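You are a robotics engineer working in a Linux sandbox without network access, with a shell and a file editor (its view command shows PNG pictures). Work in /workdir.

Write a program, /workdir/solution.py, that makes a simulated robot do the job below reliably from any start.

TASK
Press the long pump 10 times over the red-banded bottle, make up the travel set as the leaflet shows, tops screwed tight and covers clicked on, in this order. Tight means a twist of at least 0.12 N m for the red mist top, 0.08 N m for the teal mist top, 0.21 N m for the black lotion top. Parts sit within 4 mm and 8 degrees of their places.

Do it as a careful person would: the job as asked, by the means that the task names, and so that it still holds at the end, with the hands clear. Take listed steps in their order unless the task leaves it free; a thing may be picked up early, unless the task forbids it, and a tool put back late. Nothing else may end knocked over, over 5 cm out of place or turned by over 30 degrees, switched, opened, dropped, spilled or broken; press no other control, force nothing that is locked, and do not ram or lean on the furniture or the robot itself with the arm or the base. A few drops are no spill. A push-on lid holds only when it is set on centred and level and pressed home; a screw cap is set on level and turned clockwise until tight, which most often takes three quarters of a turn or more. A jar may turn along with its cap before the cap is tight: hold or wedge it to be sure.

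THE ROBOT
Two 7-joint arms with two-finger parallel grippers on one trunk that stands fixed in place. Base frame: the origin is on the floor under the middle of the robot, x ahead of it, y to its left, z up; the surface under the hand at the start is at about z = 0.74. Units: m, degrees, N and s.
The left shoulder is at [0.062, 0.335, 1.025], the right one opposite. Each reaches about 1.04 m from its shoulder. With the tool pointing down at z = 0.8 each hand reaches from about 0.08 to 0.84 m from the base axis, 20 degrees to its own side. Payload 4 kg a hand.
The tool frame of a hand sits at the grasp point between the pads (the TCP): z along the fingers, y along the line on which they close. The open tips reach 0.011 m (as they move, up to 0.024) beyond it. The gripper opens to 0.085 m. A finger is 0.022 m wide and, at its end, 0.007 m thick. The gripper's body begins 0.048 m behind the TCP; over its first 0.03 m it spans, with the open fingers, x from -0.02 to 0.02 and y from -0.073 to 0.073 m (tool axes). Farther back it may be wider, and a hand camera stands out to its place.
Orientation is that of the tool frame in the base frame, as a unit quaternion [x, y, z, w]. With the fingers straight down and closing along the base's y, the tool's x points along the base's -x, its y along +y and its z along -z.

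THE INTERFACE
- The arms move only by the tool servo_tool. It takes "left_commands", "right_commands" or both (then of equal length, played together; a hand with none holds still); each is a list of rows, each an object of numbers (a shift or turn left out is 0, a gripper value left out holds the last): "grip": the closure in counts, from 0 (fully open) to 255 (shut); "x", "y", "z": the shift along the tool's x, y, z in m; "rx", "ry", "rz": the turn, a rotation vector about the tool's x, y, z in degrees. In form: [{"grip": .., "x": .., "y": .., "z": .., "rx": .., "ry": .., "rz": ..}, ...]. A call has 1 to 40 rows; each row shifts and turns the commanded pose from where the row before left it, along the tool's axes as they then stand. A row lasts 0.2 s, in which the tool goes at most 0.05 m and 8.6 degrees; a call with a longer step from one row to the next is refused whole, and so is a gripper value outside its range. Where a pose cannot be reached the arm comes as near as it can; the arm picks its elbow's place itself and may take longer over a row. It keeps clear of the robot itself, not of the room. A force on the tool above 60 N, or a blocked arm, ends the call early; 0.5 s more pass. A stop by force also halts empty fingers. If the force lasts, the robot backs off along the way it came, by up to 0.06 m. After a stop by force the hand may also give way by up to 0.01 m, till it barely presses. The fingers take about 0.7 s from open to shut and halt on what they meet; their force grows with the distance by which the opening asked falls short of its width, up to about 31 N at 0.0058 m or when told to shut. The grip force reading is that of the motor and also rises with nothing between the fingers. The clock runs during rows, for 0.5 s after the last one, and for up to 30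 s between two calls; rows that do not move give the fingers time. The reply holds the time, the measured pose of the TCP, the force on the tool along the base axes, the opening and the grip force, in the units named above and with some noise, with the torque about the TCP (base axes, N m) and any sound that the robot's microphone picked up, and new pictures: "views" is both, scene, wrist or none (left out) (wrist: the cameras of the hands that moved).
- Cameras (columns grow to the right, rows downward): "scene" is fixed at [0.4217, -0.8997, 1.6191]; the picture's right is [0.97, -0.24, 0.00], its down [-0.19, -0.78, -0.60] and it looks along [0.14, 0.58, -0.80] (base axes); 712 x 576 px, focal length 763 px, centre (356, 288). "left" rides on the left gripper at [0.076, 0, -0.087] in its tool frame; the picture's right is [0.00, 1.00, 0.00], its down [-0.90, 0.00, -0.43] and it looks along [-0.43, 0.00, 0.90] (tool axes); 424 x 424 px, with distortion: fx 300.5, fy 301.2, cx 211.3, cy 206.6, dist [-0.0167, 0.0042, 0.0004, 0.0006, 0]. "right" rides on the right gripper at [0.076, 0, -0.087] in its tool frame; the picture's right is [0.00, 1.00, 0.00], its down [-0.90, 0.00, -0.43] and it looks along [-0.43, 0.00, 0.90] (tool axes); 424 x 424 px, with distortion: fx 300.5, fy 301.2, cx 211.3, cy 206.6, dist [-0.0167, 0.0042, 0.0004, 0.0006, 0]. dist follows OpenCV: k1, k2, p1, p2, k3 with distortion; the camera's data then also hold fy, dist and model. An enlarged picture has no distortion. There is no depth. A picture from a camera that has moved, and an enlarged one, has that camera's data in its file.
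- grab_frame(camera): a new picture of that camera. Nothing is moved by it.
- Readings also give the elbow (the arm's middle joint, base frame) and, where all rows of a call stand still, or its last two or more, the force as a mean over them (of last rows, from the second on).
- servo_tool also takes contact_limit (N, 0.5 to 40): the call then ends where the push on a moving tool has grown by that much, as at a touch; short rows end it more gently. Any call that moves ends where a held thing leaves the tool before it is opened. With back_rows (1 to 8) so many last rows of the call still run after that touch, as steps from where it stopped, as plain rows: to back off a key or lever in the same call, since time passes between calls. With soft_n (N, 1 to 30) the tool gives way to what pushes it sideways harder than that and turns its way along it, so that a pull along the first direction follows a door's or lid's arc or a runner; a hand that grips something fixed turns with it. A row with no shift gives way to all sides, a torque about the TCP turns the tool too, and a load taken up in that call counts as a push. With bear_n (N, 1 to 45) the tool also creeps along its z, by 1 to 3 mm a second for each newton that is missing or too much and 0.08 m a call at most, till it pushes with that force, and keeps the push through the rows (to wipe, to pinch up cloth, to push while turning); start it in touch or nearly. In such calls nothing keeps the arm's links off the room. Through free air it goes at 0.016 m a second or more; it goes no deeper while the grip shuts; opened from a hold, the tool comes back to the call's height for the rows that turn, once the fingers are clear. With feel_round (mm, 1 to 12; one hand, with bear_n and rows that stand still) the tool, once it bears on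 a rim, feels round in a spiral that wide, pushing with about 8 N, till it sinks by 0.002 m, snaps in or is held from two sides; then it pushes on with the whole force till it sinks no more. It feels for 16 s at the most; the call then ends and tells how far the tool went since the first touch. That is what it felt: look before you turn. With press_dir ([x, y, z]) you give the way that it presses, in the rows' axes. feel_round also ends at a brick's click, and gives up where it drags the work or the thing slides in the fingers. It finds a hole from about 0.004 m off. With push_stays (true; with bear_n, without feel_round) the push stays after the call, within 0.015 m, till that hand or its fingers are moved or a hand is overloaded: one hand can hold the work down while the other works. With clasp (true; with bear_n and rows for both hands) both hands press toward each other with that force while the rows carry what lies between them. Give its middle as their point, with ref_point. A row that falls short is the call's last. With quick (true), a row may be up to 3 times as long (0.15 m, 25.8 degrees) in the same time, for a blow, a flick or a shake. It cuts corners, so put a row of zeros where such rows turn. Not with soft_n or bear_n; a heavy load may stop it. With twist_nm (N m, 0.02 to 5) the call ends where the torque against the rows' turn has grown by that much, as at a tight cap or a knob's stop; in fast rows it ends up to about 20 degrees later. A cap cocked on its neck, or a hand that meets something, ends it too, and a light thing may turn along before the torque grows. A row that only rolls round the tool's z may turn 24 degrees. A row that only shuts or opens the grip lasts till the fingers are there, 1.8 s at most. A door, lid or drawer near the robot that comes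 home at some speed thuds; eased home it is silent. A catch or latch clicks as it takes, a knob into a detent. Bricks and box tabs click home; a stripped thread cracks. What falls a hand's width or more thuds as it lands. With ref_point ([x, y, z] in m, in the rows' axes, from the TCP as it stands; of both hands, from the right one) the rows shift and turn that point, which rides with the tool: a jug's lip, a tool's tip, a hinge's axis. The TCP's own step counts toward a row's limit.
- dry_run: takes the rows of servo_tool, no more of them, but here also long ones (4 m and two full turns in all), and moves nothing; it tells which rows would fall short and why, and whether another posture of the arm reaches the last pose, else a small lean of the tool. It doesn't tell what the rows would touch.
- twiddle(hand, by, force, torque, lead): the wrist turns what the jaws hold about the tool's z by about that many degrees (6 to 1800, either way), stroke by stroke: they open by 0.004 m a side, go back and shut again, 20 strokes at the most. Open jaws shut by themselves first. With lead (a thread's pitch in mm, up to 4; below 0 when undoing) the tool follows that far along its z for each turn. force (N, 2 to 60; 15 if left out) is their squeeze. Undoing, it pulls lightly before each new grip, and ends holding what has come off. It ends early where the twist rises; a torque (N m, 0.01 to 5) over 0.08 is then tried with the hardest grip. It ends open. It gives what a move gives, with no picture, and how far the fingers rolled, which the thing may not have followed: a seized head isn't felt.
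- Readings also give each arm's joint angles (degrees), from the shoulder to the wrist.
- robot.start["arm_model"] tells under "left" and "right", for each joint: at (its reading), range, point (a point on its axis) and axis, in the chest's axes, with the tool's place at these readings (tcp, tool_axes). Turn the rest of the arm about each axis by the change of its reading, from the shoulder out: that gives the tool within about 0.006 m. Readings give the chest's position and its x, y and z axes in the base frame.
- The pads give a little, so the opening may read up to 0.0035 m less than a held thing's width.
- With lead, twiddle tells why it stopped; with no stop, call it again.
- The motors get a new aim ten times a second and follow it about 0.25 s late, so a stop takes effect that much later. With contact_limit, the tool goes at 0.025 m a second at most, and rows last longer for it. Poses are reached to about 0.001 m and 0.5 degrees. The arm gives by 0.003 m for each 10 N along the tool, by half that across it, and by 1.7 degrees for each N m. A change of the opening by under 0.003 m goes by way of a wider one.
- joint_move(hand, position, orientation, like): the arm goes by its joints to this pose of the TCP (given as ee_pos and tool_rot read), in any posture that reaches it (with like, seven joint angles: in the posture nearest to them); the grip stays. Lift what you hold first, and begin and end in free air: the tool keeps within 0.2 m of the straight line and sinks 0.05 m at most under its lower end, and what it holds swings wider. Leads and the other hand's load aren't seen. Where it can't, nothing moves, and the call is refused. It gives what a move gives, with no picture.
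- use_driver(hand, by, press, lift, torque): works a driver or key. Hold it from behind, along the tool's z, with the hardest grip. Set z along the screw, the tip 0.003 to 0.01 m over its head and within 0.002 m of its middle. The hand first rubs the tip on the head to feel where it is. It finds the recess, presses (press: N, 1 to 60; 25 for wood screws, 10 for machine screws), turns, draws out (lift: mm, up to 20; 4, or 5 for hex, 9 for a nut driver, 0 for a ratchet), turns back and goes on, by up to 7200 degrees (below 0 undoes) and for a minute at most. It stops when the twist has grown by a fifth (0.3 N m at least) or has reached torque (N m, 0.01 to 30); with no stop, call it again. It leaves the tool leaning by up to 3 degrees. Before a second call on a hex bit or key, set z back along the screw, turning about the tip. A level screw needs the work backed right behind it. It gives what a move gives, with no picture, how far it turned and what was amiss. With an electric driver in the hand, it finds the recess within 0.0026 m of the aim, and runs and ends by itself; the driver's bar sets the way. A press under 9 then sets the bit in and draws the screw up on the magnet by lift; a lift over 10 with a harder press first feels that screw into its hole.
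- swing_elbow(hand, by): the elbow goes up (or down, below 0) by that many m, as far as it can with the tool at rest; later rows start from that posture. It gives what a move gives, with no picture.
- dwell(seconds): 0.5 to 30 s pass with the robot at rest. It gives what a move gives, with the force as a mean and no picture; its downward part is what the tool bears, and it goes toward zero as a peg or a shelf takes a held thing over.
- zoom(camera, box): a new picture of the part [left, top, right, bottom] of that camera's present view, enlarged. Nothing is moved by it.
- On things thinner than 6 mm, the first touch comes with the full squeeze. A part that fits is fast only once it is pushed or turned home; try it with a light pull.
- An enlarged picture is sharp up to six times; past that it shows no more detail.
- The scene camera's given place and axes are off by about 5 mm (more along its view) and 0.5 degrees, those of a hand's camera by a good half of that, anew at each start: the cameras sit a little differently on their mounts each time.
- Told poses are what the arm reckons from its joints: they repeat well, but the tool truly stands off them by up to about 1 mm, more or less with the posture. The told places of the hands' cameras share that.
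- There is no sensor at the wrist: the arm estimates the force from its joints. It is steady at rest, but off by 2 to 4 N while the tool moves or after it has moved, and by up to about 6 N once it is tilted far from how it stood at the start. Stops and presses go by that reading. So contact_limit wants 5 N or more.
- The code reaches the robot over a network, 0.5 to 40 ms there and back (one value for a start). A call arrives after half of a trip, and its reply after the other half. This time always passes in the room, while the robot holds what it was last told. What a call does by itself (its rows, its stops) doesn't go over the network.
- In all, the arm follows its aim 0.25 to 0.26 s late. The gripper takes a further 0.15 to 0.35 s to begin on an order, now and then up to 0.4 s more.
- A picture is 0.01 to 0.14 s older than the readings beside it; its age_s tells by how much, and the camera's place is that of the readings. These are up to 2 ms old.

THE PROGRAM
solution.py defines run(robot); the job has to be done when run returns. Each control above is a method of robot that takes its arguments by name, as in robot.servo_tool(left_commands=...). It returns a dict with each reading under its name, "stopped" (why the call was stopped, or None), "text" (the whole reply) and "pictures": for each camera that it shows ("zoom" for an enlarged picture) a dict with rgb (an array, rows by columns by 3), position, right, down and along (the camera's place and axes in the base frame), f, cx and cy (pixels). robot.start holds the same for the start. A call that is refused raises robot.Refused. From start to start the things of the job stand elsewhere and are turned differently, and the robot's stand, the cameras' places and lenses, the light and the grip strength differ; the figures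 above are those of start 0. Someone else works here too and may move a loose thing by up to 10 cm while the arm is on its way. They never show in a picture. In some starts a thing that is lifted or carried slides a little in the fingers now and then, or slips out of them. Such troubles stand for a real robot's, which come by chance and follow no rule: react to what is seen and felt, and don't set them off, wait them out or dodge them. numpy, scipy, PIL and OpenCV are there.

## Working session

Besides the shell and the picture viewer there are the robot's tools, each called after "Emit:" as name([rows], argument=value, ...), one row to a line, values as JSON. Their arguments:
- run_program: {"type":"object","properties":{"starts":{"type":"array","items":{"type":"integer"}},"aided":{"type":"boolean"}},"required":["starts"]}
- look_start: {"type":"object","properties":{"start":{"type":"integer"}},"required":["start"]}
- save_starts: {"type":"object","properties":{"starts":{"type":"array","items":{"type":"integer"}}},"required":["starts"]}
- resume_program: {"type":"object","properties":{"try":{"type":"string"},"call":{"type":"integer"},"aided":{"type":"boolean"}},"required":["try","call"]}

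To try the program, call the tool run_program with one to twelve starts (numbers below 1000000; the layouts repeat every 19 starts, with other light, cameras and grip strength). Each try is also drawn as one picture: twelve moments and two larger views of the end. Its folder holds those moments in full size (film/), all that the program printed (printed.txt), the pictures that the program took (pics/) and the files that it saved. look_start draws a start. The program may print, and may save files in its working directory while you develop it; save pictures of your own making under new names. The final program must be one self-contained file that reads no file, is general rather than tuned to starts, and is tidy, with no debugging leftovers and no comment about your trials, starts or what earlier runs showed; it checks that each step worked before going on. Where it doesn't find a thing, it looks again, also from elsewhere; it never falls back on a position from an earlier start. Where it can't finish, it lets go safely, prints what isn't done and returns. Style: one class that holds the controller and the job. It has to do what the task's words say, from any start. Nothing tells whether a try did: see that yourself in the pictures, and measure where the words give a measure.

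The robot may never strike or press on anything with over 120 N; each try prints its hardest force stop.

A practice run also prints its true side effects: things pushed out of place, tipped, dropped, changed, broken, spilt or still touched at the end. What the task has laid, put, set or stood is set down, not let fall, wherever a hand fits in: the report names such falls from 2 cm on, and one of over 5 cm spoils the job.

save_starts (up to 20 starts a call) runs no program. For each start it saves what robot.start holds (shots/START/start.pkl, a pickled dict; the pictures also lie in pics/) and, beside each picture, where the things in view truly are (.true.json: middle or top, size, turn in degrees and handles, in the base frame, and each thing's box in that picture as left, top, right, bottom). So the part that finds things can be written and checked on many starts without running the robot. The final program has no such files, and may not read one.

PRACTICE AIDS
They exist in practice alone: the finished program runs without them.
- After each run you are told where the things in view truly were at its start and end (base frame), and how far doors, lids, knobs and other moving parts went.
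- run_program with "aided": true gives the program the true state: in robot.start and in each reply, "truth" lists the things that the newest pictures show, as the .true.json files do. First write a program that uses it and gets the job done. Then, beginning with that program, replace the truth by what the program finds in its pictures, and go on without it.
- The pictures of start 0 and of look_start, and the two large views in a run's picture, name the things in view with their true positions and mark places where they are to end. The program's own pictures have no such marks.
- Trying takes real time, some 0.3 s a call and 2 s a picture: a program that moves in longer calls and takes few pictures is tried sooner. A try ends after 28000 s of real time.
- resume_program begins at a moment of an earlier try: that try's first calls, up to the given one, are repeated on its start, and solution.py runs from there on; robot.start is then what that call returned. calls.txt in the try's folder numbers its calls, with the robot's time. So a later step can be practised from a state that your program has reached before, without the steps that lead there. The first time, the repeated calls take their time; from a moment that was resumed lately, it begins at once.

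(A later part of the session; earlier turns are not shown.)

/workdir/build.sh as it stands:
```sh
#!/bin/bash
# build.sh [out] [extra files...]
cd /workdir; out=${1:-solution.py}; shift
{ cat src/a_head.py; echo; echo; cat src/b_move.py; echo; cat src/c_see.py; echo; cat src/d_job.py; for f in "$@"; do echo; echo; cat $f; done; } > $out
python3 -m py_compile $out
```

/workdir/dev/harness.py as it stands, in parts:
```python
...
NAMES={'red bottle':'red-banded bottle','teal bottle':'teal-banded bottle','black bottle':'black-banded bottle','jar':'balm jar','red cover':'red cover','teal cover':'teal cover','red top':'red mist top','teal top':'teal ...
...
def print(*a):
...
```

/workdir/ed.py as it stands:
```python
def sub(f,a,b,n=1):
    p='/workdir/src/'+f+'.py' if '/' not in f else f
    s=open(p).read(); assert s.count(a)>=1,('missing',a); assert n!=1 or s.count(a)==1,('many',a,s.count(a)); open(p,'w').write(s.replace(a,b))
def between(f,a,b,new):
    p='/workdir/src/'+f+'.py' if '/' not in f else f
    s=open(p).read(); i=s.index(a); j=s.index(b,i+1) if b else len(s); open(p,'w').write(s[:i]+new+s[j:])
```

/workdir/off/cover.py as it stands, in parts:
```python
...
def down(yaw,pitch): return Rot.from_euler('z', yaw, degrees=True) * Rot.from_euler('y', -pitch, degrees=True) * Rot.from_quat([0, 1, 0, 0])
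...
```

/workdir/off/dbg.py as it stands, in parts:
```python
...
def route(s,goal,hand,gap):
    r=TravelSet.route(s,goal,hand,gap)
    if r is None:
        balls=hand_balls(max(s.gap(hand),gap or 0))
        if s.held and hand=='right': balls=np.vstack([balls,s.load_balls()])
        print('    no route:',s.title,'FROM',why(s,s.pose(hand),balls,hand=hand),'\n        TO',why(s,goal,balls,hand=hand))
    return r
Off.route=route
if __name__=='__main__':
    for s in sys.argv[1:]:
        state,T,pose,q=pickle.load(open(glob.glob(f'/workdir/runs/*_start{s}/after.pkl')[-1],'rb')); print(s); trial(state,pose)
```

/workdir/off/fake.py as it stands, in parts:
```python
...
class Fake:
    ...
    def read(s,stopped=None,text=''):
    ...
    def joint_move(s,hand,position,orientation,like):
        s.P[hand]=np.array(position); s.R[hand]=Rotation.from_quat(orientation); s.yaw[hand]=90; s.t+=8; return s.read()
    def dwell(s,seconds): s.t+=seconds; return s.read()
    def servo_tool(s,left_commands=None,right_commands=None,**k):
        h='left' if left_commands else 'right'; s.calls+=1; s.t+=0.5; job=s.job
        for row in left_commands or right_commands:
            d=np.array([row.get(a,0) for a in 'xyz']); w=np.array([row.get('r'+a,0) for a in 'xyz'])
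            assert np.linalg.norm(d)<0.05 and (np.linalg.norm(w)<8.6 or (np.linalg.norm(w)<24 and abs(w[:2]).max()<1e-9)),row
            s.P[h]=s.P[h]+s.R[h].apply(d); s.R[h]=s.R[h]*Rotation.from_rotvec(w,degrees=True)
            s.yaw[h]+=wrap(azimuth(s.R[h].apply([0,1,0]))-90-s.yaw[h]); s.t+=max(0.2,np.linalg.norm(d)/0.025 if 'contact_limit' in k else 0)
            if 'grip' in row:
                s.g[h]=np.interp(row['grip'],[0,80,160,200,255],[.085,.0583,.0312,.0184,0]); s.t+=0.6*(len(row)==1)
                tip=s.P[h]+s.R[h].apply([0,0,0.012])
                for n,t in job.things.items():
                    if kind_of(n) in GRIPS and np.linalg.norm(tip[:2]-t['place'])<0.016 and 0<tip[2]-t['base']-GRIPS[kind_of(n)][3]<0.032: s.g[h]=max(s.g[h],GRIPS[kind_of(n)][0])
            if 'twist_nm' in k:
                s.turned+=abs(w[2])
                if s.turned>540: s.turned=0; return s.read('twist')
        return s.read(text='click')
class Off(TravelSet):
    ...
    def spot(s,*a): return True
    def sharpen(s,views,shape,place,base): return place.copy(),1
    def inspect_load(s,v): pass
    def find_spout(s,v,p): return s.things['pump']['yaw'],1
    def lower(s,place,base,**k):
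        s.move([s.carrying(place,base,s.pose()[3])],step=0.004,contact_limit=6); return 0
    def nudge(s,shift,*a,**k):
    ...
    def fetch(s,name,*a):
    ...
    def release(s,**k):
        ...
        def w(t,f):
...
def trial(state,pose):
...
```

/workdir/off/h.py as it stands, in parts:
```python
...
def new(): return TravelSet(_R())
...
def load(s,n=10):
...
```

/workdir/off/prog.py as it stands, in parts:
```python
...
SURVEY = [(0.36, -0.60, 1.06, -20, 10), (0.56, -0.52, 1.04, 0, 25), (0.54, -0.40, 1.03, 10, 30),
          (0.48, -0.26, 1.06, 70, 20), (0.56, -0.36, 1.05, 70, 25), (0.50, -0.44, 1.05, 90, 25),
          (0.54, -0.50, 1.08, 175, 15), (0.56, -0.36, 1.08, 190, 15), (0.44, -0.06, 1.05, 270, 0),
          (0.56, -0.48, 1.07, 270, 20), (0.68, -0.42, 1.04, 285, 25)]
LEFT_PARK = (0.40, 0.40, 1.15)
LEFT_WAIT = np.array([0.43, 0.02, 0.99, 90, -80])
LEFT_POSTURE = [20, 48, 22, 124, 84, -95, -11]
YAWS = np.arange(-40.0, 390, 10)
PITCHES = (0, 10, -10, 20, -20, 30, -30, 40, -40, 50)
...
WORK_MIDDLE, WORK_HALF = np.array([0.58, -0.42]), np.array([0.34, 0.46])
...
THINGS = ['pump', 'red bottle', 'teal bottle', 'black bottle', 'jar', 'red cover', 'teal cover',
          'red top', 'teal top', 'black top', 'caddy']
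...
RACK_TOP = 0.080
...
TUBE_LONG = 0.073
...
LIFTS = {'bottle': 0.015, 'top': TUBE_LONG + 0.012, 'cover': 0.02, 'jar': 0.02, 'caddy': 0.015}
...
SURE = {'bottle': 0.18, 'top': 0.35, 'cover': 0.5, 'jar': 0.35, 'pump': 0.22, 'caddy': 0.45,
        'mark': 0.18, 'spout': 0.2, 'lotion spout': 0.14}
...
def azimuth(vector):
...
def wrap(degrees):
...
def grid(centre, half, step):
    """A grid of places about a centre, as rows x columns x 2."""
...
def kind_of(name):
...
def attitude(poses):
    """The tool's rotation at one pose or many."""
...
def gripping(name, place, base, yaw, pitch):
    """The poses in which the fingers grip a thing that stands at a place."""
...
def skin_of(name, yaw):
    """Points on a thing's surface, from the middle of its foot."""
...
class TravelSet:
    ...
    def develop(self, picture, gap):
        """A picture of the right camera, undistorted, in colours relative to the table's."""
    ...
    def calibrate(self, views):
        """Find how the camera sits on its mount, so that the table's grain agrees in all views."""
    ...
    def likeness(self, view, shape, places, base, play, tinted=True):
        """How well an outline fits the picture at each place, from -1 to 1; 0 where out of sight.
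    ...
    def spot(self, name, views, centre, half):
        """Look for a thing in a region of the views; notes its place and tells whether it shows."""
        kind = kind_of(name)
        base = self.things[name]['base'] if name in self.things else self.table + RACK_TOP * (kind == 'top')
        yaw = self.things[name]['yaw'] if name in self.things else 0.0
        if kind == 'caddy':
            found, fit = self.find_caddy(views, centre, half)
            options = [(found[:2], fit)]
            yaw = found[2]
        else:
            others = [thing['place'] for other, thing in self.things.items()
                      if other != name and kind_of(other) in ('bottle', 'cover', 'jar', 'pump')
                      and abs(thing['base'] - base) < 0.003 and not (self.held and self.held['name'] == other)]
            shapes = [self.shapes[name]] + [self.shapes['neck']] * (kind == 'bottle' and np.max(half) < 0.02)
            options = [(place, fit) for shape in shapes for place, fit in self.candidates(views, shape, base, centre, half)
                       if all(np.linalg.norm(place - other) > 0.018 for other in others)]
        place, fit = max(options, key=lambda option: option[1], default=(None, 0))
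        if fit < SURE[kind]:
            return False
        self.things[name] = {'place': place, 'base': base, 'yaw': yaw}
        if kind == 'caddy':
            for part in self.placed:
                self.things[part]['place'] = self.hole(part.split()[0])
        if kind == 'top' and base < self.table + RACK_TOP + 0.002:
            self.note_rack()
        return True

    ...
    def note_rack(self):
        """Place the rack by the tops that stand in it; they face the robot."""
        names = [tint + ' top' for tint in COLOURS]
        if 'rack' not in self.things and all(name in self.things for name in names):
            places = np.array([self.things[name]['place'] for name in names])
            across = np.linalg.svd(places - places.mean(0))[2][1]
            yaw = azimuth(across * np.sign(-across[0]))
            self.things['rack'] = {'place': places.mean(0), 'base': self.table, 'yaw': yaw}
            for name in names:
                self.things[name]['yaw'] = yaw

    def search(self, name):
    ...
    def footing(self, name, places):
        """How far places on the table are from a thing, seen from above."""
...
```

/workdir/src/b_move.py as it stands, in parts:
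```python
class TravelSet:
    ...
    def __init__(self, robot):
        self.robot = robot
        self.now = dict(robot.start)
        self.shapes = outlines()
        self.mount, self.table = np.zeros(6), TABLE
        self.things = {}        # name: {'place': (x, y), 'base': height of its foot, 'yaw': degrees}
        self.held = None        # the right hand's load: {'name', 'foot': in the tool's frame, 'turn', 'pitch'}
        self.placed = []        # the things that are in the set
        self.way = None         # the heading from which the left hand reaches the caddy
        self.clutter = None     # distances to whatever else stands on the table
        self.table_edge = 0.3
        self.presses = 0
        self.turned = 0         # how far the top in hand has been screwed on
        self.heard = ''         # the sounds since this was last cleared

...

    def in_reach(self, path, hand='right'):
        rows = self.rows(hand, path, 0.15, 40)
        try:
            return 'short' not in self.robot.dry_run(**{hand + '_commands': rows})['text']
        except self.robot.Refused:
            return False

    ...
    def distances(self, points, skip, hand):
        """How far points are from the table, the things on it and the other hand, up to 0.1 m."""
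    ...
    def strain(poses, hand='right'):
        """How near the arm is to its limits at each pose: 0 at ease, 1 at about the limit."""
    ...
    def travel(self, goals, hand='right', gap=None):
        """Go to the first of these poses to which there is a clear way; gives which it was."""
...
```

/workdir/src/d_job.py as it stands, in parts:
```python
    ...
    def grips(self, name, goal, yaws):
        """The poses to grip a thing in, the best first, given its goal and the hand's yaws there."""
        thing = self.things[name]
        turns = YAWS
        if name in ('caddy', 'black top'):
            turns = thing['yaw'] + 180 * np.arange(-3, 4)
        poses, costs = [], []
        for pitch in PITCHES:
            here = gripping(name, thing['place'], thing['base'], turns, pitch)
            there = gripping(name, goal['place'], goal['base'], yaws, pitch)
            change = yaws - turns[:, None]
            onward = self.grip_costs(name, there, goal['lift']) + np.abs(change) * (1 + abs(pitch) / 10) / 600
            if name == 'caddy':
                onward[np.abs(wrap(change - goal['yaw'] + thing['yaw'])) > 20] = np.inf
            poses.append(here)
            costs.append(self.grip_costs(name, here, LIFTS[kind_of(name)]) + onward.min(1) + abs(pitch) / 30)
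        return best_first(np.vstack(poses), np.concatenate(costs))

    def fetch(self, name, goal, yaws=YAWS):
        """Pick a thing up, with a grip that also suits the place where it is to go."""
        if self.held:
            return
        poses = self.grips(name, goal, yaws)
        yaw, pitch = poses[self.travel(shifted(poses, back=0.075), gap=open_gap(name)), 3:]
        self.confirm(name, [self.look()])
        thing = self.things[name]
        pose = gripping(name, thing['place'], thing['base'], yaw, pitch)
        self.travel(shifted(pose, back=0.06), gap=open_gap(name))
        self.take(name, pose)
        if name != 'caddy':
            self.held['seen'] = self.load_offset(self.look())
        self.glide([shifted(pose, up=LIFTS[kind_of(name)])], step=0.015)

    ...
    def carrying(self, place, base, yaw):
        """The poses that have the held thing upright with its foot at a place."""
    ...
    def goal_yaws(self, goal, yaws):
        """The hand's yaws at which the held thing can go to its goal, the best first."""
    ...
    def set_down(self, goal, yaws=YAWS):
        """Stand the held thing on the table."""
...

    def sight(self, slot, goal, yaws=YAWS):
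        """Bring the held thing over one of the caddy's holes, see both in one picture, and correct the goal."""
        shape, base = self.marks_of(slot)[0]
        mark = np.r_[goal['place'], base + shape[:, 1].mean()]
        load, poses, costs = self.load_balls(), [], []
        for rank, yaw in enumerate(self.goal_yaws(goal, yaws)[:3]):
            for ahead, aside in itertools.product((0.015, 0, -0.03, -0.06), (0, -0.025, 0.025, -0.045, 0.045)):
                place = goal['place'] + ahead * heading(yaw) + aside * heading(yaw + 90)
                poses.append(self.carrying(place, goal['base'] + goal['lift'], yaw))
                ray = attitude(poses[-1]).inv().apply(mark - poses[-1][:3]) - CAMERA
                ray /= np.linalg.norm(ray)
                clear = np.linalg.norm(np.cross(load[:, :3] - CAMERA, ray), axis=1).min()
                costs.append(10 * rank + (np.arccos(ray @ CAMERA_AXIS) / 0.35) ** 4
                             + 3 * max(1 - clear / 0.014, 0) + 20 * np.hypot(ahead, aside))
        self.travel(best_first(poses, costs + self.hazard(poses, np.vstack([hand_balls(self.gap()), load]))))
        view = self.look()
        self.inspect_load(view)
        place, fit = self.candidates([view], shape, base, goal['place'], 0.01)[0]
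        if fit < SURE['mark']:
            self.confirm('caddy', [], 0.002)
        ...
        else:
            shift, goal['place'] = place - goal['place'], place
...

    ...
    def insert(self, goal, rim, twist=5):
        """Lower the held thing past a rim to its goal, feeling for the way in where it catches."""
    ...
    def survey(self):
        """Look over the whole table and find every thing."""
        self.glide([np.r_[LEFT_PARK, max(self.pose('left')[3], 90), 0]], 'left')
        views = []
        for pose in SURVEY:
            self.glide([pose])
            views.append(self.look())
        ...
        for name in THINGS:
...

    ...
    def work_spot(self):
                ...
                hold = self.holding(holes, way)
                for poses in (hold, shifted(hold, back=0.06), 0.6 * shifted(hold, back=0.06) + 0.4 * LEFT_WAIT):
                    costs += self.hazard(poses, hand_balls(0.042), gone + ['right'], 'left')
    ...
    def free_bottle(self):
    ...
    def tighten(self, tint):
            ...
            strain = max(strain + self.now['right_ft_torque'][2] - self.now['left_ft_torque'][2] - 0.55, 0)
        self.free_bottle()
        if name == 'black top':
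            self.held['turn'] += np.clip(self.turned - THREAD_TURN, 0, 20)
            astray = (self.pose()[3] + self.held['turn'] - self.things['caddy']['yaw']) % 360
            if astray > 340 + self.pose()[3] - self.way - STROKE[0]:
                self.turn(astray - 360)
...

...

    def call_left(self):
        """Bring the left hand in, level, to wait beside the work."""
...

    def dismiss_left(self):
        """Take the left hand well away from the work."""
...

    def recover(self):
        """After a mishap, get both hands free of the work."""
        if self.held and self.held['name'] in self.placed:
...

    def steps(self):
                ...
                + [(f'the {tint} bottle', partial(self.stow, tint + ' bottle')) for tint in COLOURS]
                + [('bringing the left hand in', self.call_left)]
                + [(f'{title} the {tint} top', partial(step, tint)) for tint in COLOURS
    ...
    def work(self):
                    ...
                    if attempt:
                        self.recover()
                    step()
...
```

```bash
cd /workdir && python3 - <<'E'
from ed import *
sub('c_see',"""            shapes = [self.shapes[name]] + [self.shapes['neck']] * (kind == 'bottle' and np.max(half) < 0.02)
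""","""            shapes = [self.shapes[name]]
            if kind == 'bottle' and np.max(half) < 0.02:
                shapes.append(self.shapes['neck'])
""")
sub('a_head',"""LEFT_WAIT = np.array([0.43, 0.02, 0.99, 90, -80])
LEFT_POSTURE = [20, 48, 22, 124, 84, -95, -11]
""","""# Where each hand starts its work, and the arm's joint angles there.
READY = {'left': np.array([0.43, 0.02, 0.99, 90, -80]), 'right': np.array([0.43, -0.50, 1.14, 0, 0])}
POSTURE = {'left': [20, 48, 22, 124, 84, -95, -11], 'right': [7, 16, 45, 76, -11, 92, -143]}
""")
between('d_job',"    def call_left(self):","    def dismiss_left","")
sub('d_job',"LEFT_WAIT","READY['left']",0)
sub('d_job',"('bringing the left hand in', self.call_left)","('bringing the left hand in', partial(self.get_ready, 'left'))")
sub('d_job',"""        views = []
        for pose in SURVEY:
            self.glide([pose])""","""        self.get_ready('right')
        views = []
        for pose in SURVEY:
            self.glide([pose])""")
sub('b_move',"""    def in_reach(self""","""    def get_ready(self, hand):
        \"\"\"Swing an arm into the posture from which it works.\"\"\"
        pose = READY[hand]
        self.now.update(self.robot.joint_move(hand=hand, position=pose[:3].tolist(), like=POSTURE[hand],
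                                              orientation=attitude(pose).as_quat().tolist()))

    def in_reach(self""")
sub('/workdir/off/fake.py',"s.yaw[hand]=90; s.t+=8","s.yaw[hand]=90 if hand=='left' else 0; s.t+=8")
sub('/workdir/off/fake.py',"""            if 'twist_nm' in k:
                s.turned+=abs(w[2])
                if s.turned>540: s.turned=0; return s.read('twist')
        return s.read(text='click')""","""        r=s.read(text='heard: snap\\n'); r['right_ft_torque']=[0,0,1.3*(job.turned>530)]; return r""")
sub('/workdir/off/fake.py',"""    def inspect_load(s,v): pass""","""    def inspect_load(s,v): pass
    def load_offset(s,v): return np.zeros(3)
    def candidates(s,views,shape,base,centre,half): return [(centre.copy(),1)]
    def find_lotion_spout(s,v): return s.things['black top']['yaw'],1""")
sub('/workdir/off/fake.py',"def lower(s,place,base,**k):","def lower(s,place,base,*k):")
between('/workdir/off/fake.py',"if __name__",None,"""def surveyed(d):
    V=pickle.load(open(d+'/views.pkl','rb'))[:11]
    class S(TravelSet):
        def glide(s,*a,**k): pass
        def get_ready(s,h): pass
        def look(s): v=V.pop(0); return s.develop(v['pic'],v['gap'])
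    T={}
    for v in V: T.update(v['truth'])
    pose=V[-1]['pose']; t=S(Fake(pose)); t.survey()
    print(d,' '.join('%s %.1f'%(n,1000*np.linalg.norm(t.things[n]['place']-T[NAMES[n]]['centre'][:2])) for n in THINGS if NAMES[n] in T),'leaflet' in t.things)
    t.things['pump']['yaw']=azimuth(np.subtract(T['long pump']['centre'],T['long pump']['handles'][0]))
    return {k:getattr(t,k) for k in ('mount','table','things','clutter','table_edge')},pose
def cached(s):
    f=f'/workdir/off/sv{s}.pkl'
    if not os.path.exists(f): pickle.dump(surveyed(sorted(glob.glob(f'/workdir/runs/02*_start{s}'))[-1]),open(f,'wb'))
    return pickle.load(open(f,'rb'))
if __name__=='__main__':
    for s in sys.argv[1:]: print(s); trial(*cached(s))
""")
between('/workdir/off/dbg.py',"if __name__",None,"""if __name__=='__main__':
    for s in sys.argv[1:]: print(s); trial(*cached(s))
""")
E
export PYTHONPATH=$PYTHONPATH:off OMP_NUM_THREADS=1 OPENBLAS_NUM_THREADS=1
(timeout 550 python3 off/dbg.py 0 1 2 3 4 5 > /tmp/a.txt 2>&1 &) ; sleep 3; timeout 550 python3 off/dbg.py 7 8 9 10 11 > /tmp/b.txt 2>&1; sleep 20; cut -c1-330 /tmp/a.txt /tmp/b.txt
```

```text
7
/workdir/runs/020_start7 pump 1.2 red bottle 1.0 teal bottle 1.5 black bottle 0.9 jar 1.9 red cover 1.4 teal cover 2.1 red top 0.7 teal top 0.9 black top 1.0 caddy 2.2 True
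The travel set is made up.
   rb y290 p50>290 | spot [ 0.51 -0.44] -150 way -60 | cc y272 p0>210 | rb y290 p50>290 | tb y30 p0>30 | bb y30 p0>30 | rt y250 p-10>218 | tt y230 p-10>218 | bt y175 p-10>210 | rc y210 p-0>210 | tc y200 p0>200 | jj y10 p20>20
   sim 571 s, 335 calls, 43 pics, cpu 12
8
/workdir/runs/020_start8 pump 1.3 red bottle 0.6 teal bottle 0.7 black bottle 0.5 jar 0.8 red cover 1.6 teal cover 2.1 red top 1.1 teal top 1.1 black top 0.8 caddy 0.8 True
The travel set is made up.
   rb y310 p50>320 | spot [ 0.55 -0.34] -142 way -52 | cc y269 p-0>218 | rb y320 p50>310 | tb y160 p-10>220 | bb y220 p-0>220 | rt y260 p-10>226 | tt y240 p-10>226 | bt y181 p-10>218 | rc y210 p0>210 | tc y200 p-0>200 | jj y30 p10>30
   sim 562 s, 335 calls, 43 pics, cpu 12
9
/workdir/runs/020_start9 pump 1.1 red bottle 1.8 teal bottle 0.9 black bottle 1.4 jar 0.9 red cover 1.5 teal cover 1.5 red top 1.7 teal top 2.2 black top 1.9 caddy 2.8 True
    no route: filling the red bottle FROM room 15.0 pose 0 [ 0.668 -0.66   0.827 50.    40.   ] ball [0.055 0.    0.048 0.   ] vs clutter/table strain 0.10 
        TO room 4.1 pose 0 [  0.65   -0.499   0.827 300.     40.   ] ball [-0.05   0.    -0.105  0.022] vs pump strain 0.00
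    no route: filling the red bottle FROM room 15.0 pose 0 [ 0.668 -0.66   0.827 50.    40.   ] ball [0.055 0.    0.048 0.   ] vs clutter/table strain 0.10 
        TO room 4.1 pose 0 [  0.651  -0.498   0.827 290.     40.   ] ball [-0.05   0.    -0.105  0.022] vs pump strain 0.00
    no route: filling the red bottle FROM room 15.0 pose 0 [ 0.668 -0.66   0.827 50.    40.   ] ball [0.055 0.    0.048 0.   ] vs clutter/table strain 0.10 
        TO room 4.1 pose 0 [  0.65   -0.499   0.827 310.     40.   ] ball [-0.05   0.    -0.105  0.022] vs pump strain 0.00
    no route: filling the red bottle FROM room 15.0 pose 0 [ 0.668 -0.66   0.827 50.    40.   ] ball [0.055 0.    0.048 0.   ] vs clutter/table strain 0.10 
        TO room 1.4 pose 0 [  0.652  -0.498   0.827 280.     40.   ] ball [-0.008  0.019  0.02   0.004] vs pump strain 0.00
    no route: filling the red bottle FROM room 15.0 pose 0 [ 0.668 -0.66   0.827 50.    40.   ] ball [0.055 0.    0.048 0.   ] vs clutter/table strain 0.10 
        TO room 3.8 pose 0 [  0.649  -0.5     0.827 330.     40.   ] ball [-0.008 -0.019  0.02   0.004] vs pump strain 0.23
filling the red bottle: the right hand has no clear way
    no route: filling the red bottle FROM room 40.0 pose 0 [ 0.664 -0.586  1.064 51.091 20.   ] ball [ 0.    0.   -0.31  0.06] vs clutter/table strain 0.70 
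        TO room 4.1 pose 0 [  0.65   -0.499   0.827 300.     40.   ] ball [-0.05   0.    -0.105  0.022] vs pump strain 0.00
    no route: filling the red bottle FROM room 40.0 pose 0 [ 0.664 -0.586  1.064 51.091 20.   ] ball [ 0.    0.   -0.31  0.06] vs clutter/table strain 0.70 
        TO room 4.1 pose 0 [  0.651  -0.498   0.827 290.     40.   ] ball [-0.05   0.    -0.105  0.022] vs pump strain 0.00
    no route: filling the red bottle FROM room 40.0 pose 0 [ 0.664 -0.586  1.064 51.091 20.   ] ball [ 0.    0.   -0.31  0.06] vs clutter/table strain 0.70 
        TO room 4.1 pose 0 [  0.65   -0.499   0.827 310.     40.   ] ball [-0.05   0.    -0.105  0.022] vs pump strain 0.00
    no route: filling the red bottle FROM room 40.0 pose 0 [ 0.664 -0.586  1.064 51.091 20.   ] ball [ 0.    0.   -0.31  0.06] vs clutter/table strain 0.70 
        TO room 1.4 pose 0 [  0.652  -0.498   0.827 280.     40.   ] ball [-0.008  0.019  0.02   0.004] vs pump strain 0.00
    no route: filling the red bottle FROM room 40.0 pose 0 [ 0.664 -0.586  1.064 51.091 20.   ] ball [ 0.    0.   -0.31  0.06] vs clutter/table strain 0.70 
        TO room 3.8 pose 0 [  0.649  -0.5     0.827 330.     40.   ] ball [-0.008 -0.019  0.02   0.004] vs pump strain 0.23
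filling the red bottle: the right hand has no clear way
    no route: filling the red bottle FROM room 40.0 pose 0 [ 0.664 -0.586  1.064 51.091 20.   ] ball [ 0.    0.   -0.31  0.06] vs clutter/table strain 0.70 
        TO room 4.1 pose 0 [  0.65   -0.499   0.827 300.     40.   ] ball [-0.05   0.    -0.105  0.022] vs pump strain 0.00
    no route: filling the red bottle FROM room 40.0 pose 0 [ 0.664 -0.586  1.064 51.091 20.   ] ball [ 0.    0.   -0.31  0.06] vs clutter/table strain 0.70 
        TO room 4.1 pose 0 [  0.651  -0.498   0.827 290.     40.   ] ball [-0.05   0.    -0.105  0.022] vs pump strain 0.00
    no route: filling the red bottle FROM room 40.0 pose 0 [ 0.664 -0.586  1.064 51.091 20.   ] ball [ 0.    0.   -0.31  0.06] vs clutter/table strain 0.70 
        TO room 4.1 pose 0 [  0.65   -0.499   0.827 310.     40.   ] ball [-0.05   0.    -0.105  0.022] vs pump strain 0.00
    no route: filling the red bottle FROM room 40.0 pose 0 [ 0.664 -0.586  1.064 51.091 20.   ] ball [ 0.    0.   -0.31  0.06] vs clutter/table strain 0.70 
        TO room 1.4 pose 0 [  0.652  -0.498   0.827 280.     40.   ] ball [-0.008  0.019  0.02   0.004] vs pump strain 0.00
    no route: filling the red bottle FROM room 40.0 pose 0 [ 0.664 -0.586  1.064 51.091 20.   ] ball [ 0.    0.   -0.31  0.06] vs clutter/table strain 0.70 
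        TO room 3.8 pose 0 [  0.649  -0.5     0.827 330.     40.   ] ball [-0.008 -0.019  0.02   0.004] vs pump strain 0.23
filling the red bottle: the right hand has no clear way
    no route: filling the red bottle FROM room 40.0 pose 0 [ 0.664 -0.586  1.064 51.091 20.   ] ball [ 0.    0.   -0.31  0.06] vs clutter/table strain 0.70 
        TO room 4.1 pose 0 [  0.65   -0.499   0.827 300.     40.   ] ball [-0.05   0.    -0.105  0.022] vs pump strain 0.00
    no route: filling the red bottle FROM room 40.0 pose 0 [ 0.664 -0.586  1.064 51.091 20.   ] ball [ 0.    0.   -0.31  0.06] vs clutter/table strain 0.70 
        TO room 4.1 pose 0 [  0.651  -0.498   0.827 290.     40.   ] ball [-0.05   0.    -0.105  0.022] vs pump strain 0.00
    no route: filling the red bottle FROM room 40.0 pose 0 [ 0.664 -0.586  1.064 51.091 20.   ] ball [ 0.    0.   -0.31  0.06] vs clutter/table strain 0.70 
        TO room 4.1 pose 0 [  0.65   -0.499   0.827 310.     40.   ] ball [-0.05   0.    -0.105  0.022] vs pump strain 0.00
    no route: filling the red bottle FROM room 40.0 pose 0 [ 0.664 -0.586  1.064 51.091 20.   ] ball [ 0.    0.   -0.31  0.06] vs clutter/table strain 0.70 
        TO room 1.4 pose 0 [  0.652  -0.498   0.827 280.     40.   ] ball [-0.008  0.019  0.02   0.004] vs pump strain 0.00
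    no route: filling the red bottle FROM room 40.0 pose 0 [ 0.664 -0.586  1.064 51.091 20.   ] ball [ 0.    0.   -0.31  0.06] vs clutter/table strain 0.70 
        TO room 3.8 pose 0 [  0.649  -0.5     0.827 330.     40.   ] ball [-0.008 -0.019  0.02   0.004] vs pump strain 0.23
filling the red bottle: the right hand has no clear way
    no route: filling the red bottle FROM room 40.0 pose 0 [ 0.664 -0.586  1.064 51.091 20.   ] ball [ 0.    0.   -0.31  0.06] vs clutter/table strain 0.70 
        TO room 4.1 pose 0 [  0.65   -0.499   0.827 300.     40.   ] ball [-0.05   0.    -0.105  0.022] vs pump strain 0.00
    no route: filling the red bottle FROM room 40.0 pose 0 [ 0.664 -0.586  1.064 51.091 20.   ] ball [ 0.    0.   -0.31  0.06] vs clutter/table strain 0.70 
        TO room 4.1 pose 0 [  0.651  -0.498   0.827 290.     40.   ] ball [-0.05   0.    -0.105  0.022] vs pump strain 0.00
    no route: filling the red bottle FROM room 40.0 pose 0 [ 0.664 -0.586  1.064 51.091 20.   ] ball [ 0.    0.   -0.31  0.06] vs clutter/table strain 0.70 
        TO room 4.1 pose 0 [  0.65   -0.499   0.827 310.     40.   ] ball [-0.05   0.    -0.105  0.022] vs pump strain 0.00
    no route: filling the red bottle FROM room 40.0 pose 0 [ 0.664 -0.586  1.064 51.091 20.   ] ball [ 0.    0.   -0.31  0.06] vs clutter/table strain 0.70 
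        TO room 1.4 pose 0 [  0.652  -0.498   0.827 280.     40.   ] ball [-0.008  0.019  0.02   0.004] vs pump strain 0.00
    no route: filling the red bottle FROM room 40.0 pose 0 [ 0.664 -0.586  1.064 51.091 20.   ] ball [ 0.    0.   -0.31  0.06] vs clutter/table strain 0.70 
        TO room 3.8 pose 0 [  0.649  -0.5     0.827 330.     40.   ] ball [-0.008 -0.019  0.02   0.004] vs pump strain 0.23
filling the red bottle: the right hand has no clear way
    no route: filling the red bottle FROM room 40.0 pose 0 [ 0.664 -0.586  1.064 51.091 20.   ] ball [ 0.    0.   -0.31  0.06] vs clutter/table strain 0.70 
        TO room 4.1 pose 0 [  0.65   -0.499   0.827 300.     40.   ] ball [-0.05   0.    -0.105  0.022] vs pump strain 0.00
    no route: filling the red bottle FROM room 40.0 pose 0 [ 0.664 -0.586  1.064 51.091 20.   ] ball [ 0.    0.   -0.31  0.06] vs clutter/table strain 0.70 
        TO room 4.1 pose 0 [  0.651  -0.498   0.827 290.     40.   ] ball [-0.05   0.    -0.105  0.022] vs pump strain 0.00
    no route: filling the red bottle FROM room 40.0 pose 0 [ 0.664 -0.586  1.064 51.091 20.   ] ball [ 0.    0.   -0.31  0.06] vs clutter/table strain 0.70 
        TO room 4.1 pose 0 [  0.65   -0.499   0.827 310.     40.   ] ball [-0.05   0.    -0.105  0.022] vs pump strain 0.00
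    no route: filling the red bottle FROM room 40.0 pose 0 [ 0.664 -0.586  1.064 51.091 20.   ] ball [ 0.    0.   -0.31  0.06] vs clutter/table strain 0.70 
        TO room 1.4 pose 0 [  0.652  -0.498   0.827 280.     40.   ] ball [-0.008  0.019  0.02   0.004] vs pump strain 0.00
    no route: filling the red bottle FROM room 40.0 pose 0 [ 0.664 -0.586  1.064 51.091 20.   ] ball [ 0.    0.   -0.31  0.06] vs clutter/table strain 0.70 
        TO room 3.8 pose 0 [  0.649  -0.5     0.827 330.     40.   ] ball [-0.008 -0.019  0.02   0.004] vs pump strain 0.23
filling the red bottle: the right hand has no clear way
Not done: filling the red bottle, placing the caddy, the red bottle, the teal bottle, the black bottle, bringing the left hand in, setting on the red top, tightening the red top, setting on the teal top, tightening the teal top, setting on the black top, tightening the black top, taking the left hand away, turning the lotion spo
   rb y50 p40 | rb y51 p20 | rb y51 p20 | rb y51 p20 | rb y51 p20 | rb y51 p20
   sim 42 s, 32 calls, 14 pics, cpu 47
10
Traceback (most recent call last):
  File "/workdir/off/dbg.py", line 26, in <module>
    for s in sys.argv[1:]: print(s); trial(*cached(s))
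                                            ~~~~~~^^^
  File "/workdir/off/fake.py", line 89, in cached
    if not os.path.exists(f): pickle.dump(surveyed(sorted(glob.glob(f'/workdir/runs/02*_start{s}'))[-1]),open(f,'wb'))
                                          ~~~~~~~~^^^^^^^^^^^^^^^^^^^^^^^^^^^^^^^^^^^^^^^^^^^^^^^^^^^^^^
  File "/workdir/off/fake.py", line 83, in surveyed
    pose=V[-1]['pose']; t=S(Fake(pose)); t.survey()
                                         ~~~~~~~~^^
  File "<string>", line 1001, in survey
  File "/workdir/off/fake.py", line 80, in look
    def look(s): v=V.pop(0); return s.develop(v['pic'],v['gap'])
                   ~~~~~^^^
IndexError: pop from empty list
```

```bash
cd /workdir && grep -v -E 'no route|  TO ' /tmp/a.txt | cut -c1-260; pgrep -f dbg.py; export PYTHONPATH=$PYTHONPATH:off OMP_NUM_THREADS=1; cat > off/q.py <<'E'
from fake import *
V=pickle.load(open('runs/020_start10/views.pkl','rb'))[:11]
T={}
for v in V: T.update(v['truth'])
t=new(); W=t.calibrate([t.develop(v['pic'],v['gap']) for v in V])
for n in THINGS:
    ok=t.spot(n,W,WORK_MIDDLE,WORK_HALF)
    if not ok:
        b=t.table+RACK_TOP*(kind_of(n)=='top')
        print(n,T[NAMES[n]]['centre'],t.candidates(W,t.shapes[n],b,WORK_MIDDLE,WORK_HALF)[:3])
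        print([round(float(t.likeness(w,t.shapes[n],np.array([T[NAMES[n]]['centre'][:2]]),b,0.0015)[0]),2) for w in W])
E
python3 off/q.py
```

```text
0
/workdir/runs/020_start0 pump 1.1 red bottle 2.4 teal bottle 1.8 black bottle 1.8 jar 1.3 red cover 3.0 teal cover 4.0 red top 2.5 teal top 2.5 black top 3.9 caddy 1.9 True
The travel set is made up.
   rb y270 p50>300 | spot [ 0.47 -0.28] 30 way -60 | cc y67 p0>210 | rb y300 p50>300 | tb y220 p0>210 | bb y210 p0>210 | rt y240 p-10>218 | tt y230 p-10>218 | bt y175 p-10>198 | rc y210 p-0>210 | tc y200 p0>200 | jj y250 p10>210
   sim 535 s, 319 calls, 43 pics, cpu 11
1
/workdir/runs/020_start1 pump 0.8 red bottle 0.5 teal bottle 1.1 black bottle 0.9 jar 2.1 red cover 0.6 teal cover 1.5 red top 0.9 teal top 0.7 black top 0.3 caddy 0.6 True
The travel set is made up.
   rb y300 p50>300 | spot [ 0.49 -0.46] -150 way -60 | cc y153 p0>210 | rb y300 p50>300 | tb y30 p-0>30 | bb y30 p0>30 | rt y260 p-10>218 | tt y230 p-10>218 | bt y174 p-10>210 | rc y210 p0>210 | tc y200 p-0>200 | jj y220 p-20>220
   sim 569 s, 335 calls, 43 pics, cpu 12
2
/workdir/runs/020_start2 pump 1.2 red bottle 1.5 teal bottle 1.0 black bottle 1.8 jar 2.2 red cover 1.9 teal cover 2.4 red top 0.9 teal top 0.6 black top 1.6 caddy 1.8 True
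    tight: filling the red bottle 76 room 4.4 pose 75 [  0.671  -0.502   0.826 300.     50.   ] ball [-0.008 -0.019  0.02   0.004] vs pump strain 0.00
    tight: the red bottle 55 room 4.4 pose 0 [  0.671  -0.502   0.826 300.     50.   ] ball [-0.008 -0.019  0.02   0.004] vs pump strain 0.00
The travel set is made up.
   rb y300 p50>300 | spot [ 0.49 -0.46] -150 way -60 | cc y289 p-0>210 | rb y300 p50>300 | tb y30 p-0>30 | bb y210 p0>210 | rt y260 p-10>218 | tt y230 p-10>218 | bt y179 p-10>210 | rc y210 p-0>210 | tc y230 p-10>230 | jj y150 p-20>200
   sim 577 s, 335 calls, 43 pics, cpu 12
3
/workdir/runs/020_start3 pump 3.3 red bottle 2.4 teal bottle 2.2 black bottle 3.0 jar 2.5 red cover 1.9 teal cover 1.4 red top 3.2 teal top 3.1 black top 2.4 caddy 1.9 True
    tight: filling the red bottle 65 room 3.5 pose 64 [  0.746  -0.513   0.826 310.     50.   ] ball [-0.008  0.019  0.02   0.004] vs pump strain 0.00
    tight: the red bottle 53 room 3.5 pose 0 [  0.746  -0.513   0.826 310.     50.   ] ball [-0.008  0.019  0.02   0.004] vs pump strain 0.00
The travel set is made up.
   rb y250 p50>310 | spot [ 0.59 -0.4 ] -142 way -52 | cc y263 p-0>218 | rb y310 p50>310 | tb y40 p0>40 | bb y60 p0>40 | rt y250 p-10>226 | tt y240 p-10>226 | bt y179 p-10>218 | rc y210 p0>210 | tc y200 p-0>200 | jj y40 p10>40
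   sim 568 s, 335 calls, 43 pics, cpu 12
4
/workdir/runs/020_start4 pump 2.1 red bottle 1.3 teal bottle 0.6 black bottle 1.3 jar 1.1 red cover 1.3 teal cover 2.2 red top 1.7 teal top 1.2 black top 2.5 caddy 1.1 True
The travel set is made up.
   rb y280 p50>290 | spot [ 0.59 -0.38] -142 way -52 | cc y219 p0>218 | rb y290 p50>290 | tb y40 p0>40 | bb y210 p-20>210 | rt y250 p-20>226 | tt y220 p-10>226 | bt y184 p-10>218 | rc y210 p0>210 | tc y140 p-0>180 | jj y40 p20>40
   sim 568 s, 335 calls, 43 pics, cpu 12
5
/workdir/runs/020_start5 pump 1.1 red bottle 0.8 teal bottle 0.3 black bottle 0.5 jar 0.4 red cover 0.7 teal cover 1.3 red top 1.1 teal top 0.2 black top 0.3 caddy 1.0 True
The travel set is made up.
   rb y260 p50>270 | spot [ 0.47 -0.46] 30 way -60 | cc y182 p10>30 | rb y260 p50>250 | tb y30 p0>30 | bb y30 p-0>30 | rt y260 p-10>218 | tt y230 p10>218 | bt y172 p10>198 | rc y230 p0>230 | tc y190 p0>190 | jj y130 p-10>30
   sim 549 s, 319 calls, 43 pics, cpu 11
red bottle [0.753, -0.369, 0.785] [(array([ 0.7529, -0.3692]), 0.15930081952905897), (array([0.623, 0.008]), 0.11196423422372273), (array([0.5661, 0.0035]), 0.0956769920365227)]
[0.0, -0.01, 0.15, 0.0, 0.24, 0.0, 0.0, 0.0, 0.0, 0.0, 0.0]
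```

```bash
cd /workdir && python3 - <<'E'
from ed import *
sub('d_job',"""            if name == 'caddy':
                onward[np.abs""","""            midway = gripping(name, (thing['place'] + goal['place']) / 2, self.table + 0.15, YAWS, pitch)
            strained = partial(np.interp, xp=YAWS, fp=np.cumsum(self.strain(midway) > 0.8))
            onward += 3 * np.abs(strained(yaws) - strained(turns)[:, None])
            if name == 'caddy':
                onward[np.abs""")
sub('d_job',"""        poses = self.grips(name, goal, yaws)
        yaw, pitch =""","""        poses = self.grips(name, goal, yaws)
        if not len(poses) and not goal.get('aside'):
            self.fetch(name, self.open_ground(name))
            self.put_aside()
            poses = self.grips(name, goal, yaws)
        yaw, pitch =""")
sub('d_job',"""    def sight(self, slot""","""    def open_ground(self, name):
        \"\"\"A goal at which a thing can wait: a top's slot in the rack, else a roomy spot on the table.\"\"\"
        if kind_of(name) == 'top':
            return {'place': self.slots[name], 'base': self.table + RACK_TOP, 'lift': LIFTS['top'], 'aside': True}
        thing = self.things[name]
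        places = grid(WORK_MIDDLE - [0.06, 0], (0.2, 0.3), 0.02).reshape(-1, 2)
        skin = places[:, None] + np.unique(skin_of(name, thing['yaw'])[:, :2], axis=0)
        points = np.dstack([skin, np.full(skin.shape[:2], self.table + 0.1)]).reshape(-1, 3)
        room = np.min([self.footing(other, skin) for other in self.things if other != name], (0, 2))
        room = np.minimum(room, self.distances(points - [0, 0, 0.04], self.things, 'right').reshape(len(places), -1).min(1))
        room = np.minimum(room, skin[..., 0].min(1) - self.table_edge)
        place = places[np.argmax(room - 0.05 * np.linalg.norm(places - thing['place'], axis=1))]
        return {'place': place, 'base': self.table, 'yaw': thing['yaw'], 'lift': 0.015, 'aside': True}

    def put_aside(self):
        \"\"\"Put the held thing where it can wait.\"\"\"
        name = self.held['name']
        goal = self.open_ground(name)
        if kind_of(name) == 'top':
            self.travel(self.carrying(goal['place'], goal['base'] + goal['lift'], self.goal_yaws(goal, YAWS)))
            self.insert(goal, goal['base'] + TUBE_LONG)
            self.release()
        else:
            self.set_down(goal, wrap(self.pose()[3]) + 360 * np.arange(2) if name == 'caddy' else YAWS)

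    def sight(self, slot""")
sub('c_see',"""            for name in names:
                self.things[name]['yaw'] = yaw
""","""            for name in names:
                self.things[name]['yaw'], self.slots[name] = yaw, self.things[name]['place']
""")
sub('b_move',"""        self.placed = [] ""","""        self.slots = {}         # where each top hangs in the rack
        self.placed = [] """)
sub('d_job',"""    def recover(self):
        \"\"\"After a mishap, get both hands free of the work.\"\"\"""","""    def recover(self, let_go):
        \"\"\"After a mishap, get both hands free of the work; let_go also has the load put down.\"\"\"""")
sub('d_job',"""            self.free_bottle()

    def steps""","""            self.free_bottle()
        if self.held and let_go:
            self.put_aside()

    def steps""")
sub('d_job',"self.recover()","self.recover(attempt % 2 == 0)")
sub('/workdir/off/fake.py',"'clutter','table_edge')},pose","'clutter','table_edge','slots')},pose")
sub('/workdir/off/fake.py',"        def get_ready(s,h): pass\n","        def get_ready(s,h): pass\n        def spot(s,n,*a):\n            SURE['bottle']=0.15; return super().spot(n,*a)\n")
sub('/workdir/off/dbg.py',"""        print('    no route:'""","""        s.nr=getattr(s,'nr',0)+1
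        if s.nr<3: print('    no route:'""")
E
rm off/sv*.pkl; export PYTHONPATH=$PYTHONPATH:off OMP_NUM_THREADS=1 OPENBLAS_NUM_THREADS=1;  timeout 550 python3 off/dbg.py 9 10 11 2>&1 | cut -c1-300
```

```text
9
/workdir/runs/020_start9 pump 1.1 red bottle 1.8 teal bottle 0.9 black bottle 1.4 jar 0.9 red cover 1.5 teal cover 1.5 red top 1.7 teal top 2.2 black top 1.9 caddy 2.8 True
    tight: filling the red bottle 97 room 2.5 pose 0 [  0.666  -0.653   0.825 330.     50.   ] ball [-0.005  0.06  -0.071  0.008] vs pump strain 0.66
    tight: the red bottle 109 room 3.6 pose 0 [  0.651  -0.497   0.825 290.     50.   ] ball [-0.008  0.019  0.02   0.004] vs pump strain 0.00
The travel set is made up.
   rb y330 p50>290 | spot [ 0.43 -0.34] 30 way -60 | cc y177 p-0>210 | rb y290 p50>280 | tb y30 p0>30 | bb y210 p0>210 | rt y280 p-10>218 | tt y230 p-10>218 | bt y192 p0>198 | rc y60 p-0>60 | tc y210 p0>210 | jj y210 p10>210
   sim 549 s, 319 calls, 43 pics, cpu 13
10
/workdir/runs/020_start10 pump 0.7 red bottle 0.2 teal bottle 0.4 black bottle 0.3 jar 0.9 red cover 1.2 teal cover 1.5 red top 1.3 teal top 1.6 black top 0.6 caddy 0.1 True
    tight: filling the red bottle 100 room 4.1 pose 99 [  0.709  -0.54    0.828 310.     40.   ] ball [-0.05   0.    -0.105  0.022] vs pump strain 0.45
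The travel set is made up.
   rb y280 p40>310 | spot [ 0.43 -0.3 ] 30 way -60 | cc y96 p-10>210 | rb y310 p50>290 | tb y210 p-0>210 | bb y210 p0>210 | rt y260 p-10>218 | tt y230 p-10>218 | bt y186 p-10>198 | rc y60 p0>60 | tc y150 p0>180 | jj y210 p10>210
   sim 545 s, 319 calls, 43 pics, cpu 14
11
/workdir/runs/020_start11 pump 0.8 red bottle 0.7 teal bottle 0.9 black bottle 1.1 jar 0.7 red cover 0.7 teal cover 1.7 red top 1.1 teal top 1.2 black top 0.4 caddy 0.5 True
The travel set is made up.
   rb y280 p50>280 | spot [ 0.45 -0.36] 30 way -60 | cc y160 p0>30 | rb y280 p50>280 | tb y210 p-0>210 | bb y190 p-10>210 | rt y250 p-10>218 | tt y230 p-10>218 | bt y177 p-10>198 | rc y210 p0>210 | tc y200 p0>200 | jj y210 p10>210
   sim 543 s, 319 calls, 43 pics, cpu 15
```

```bash
cd /workdir && ./build.sh solution.py dev/harness.py
```

```text
(no output)
```

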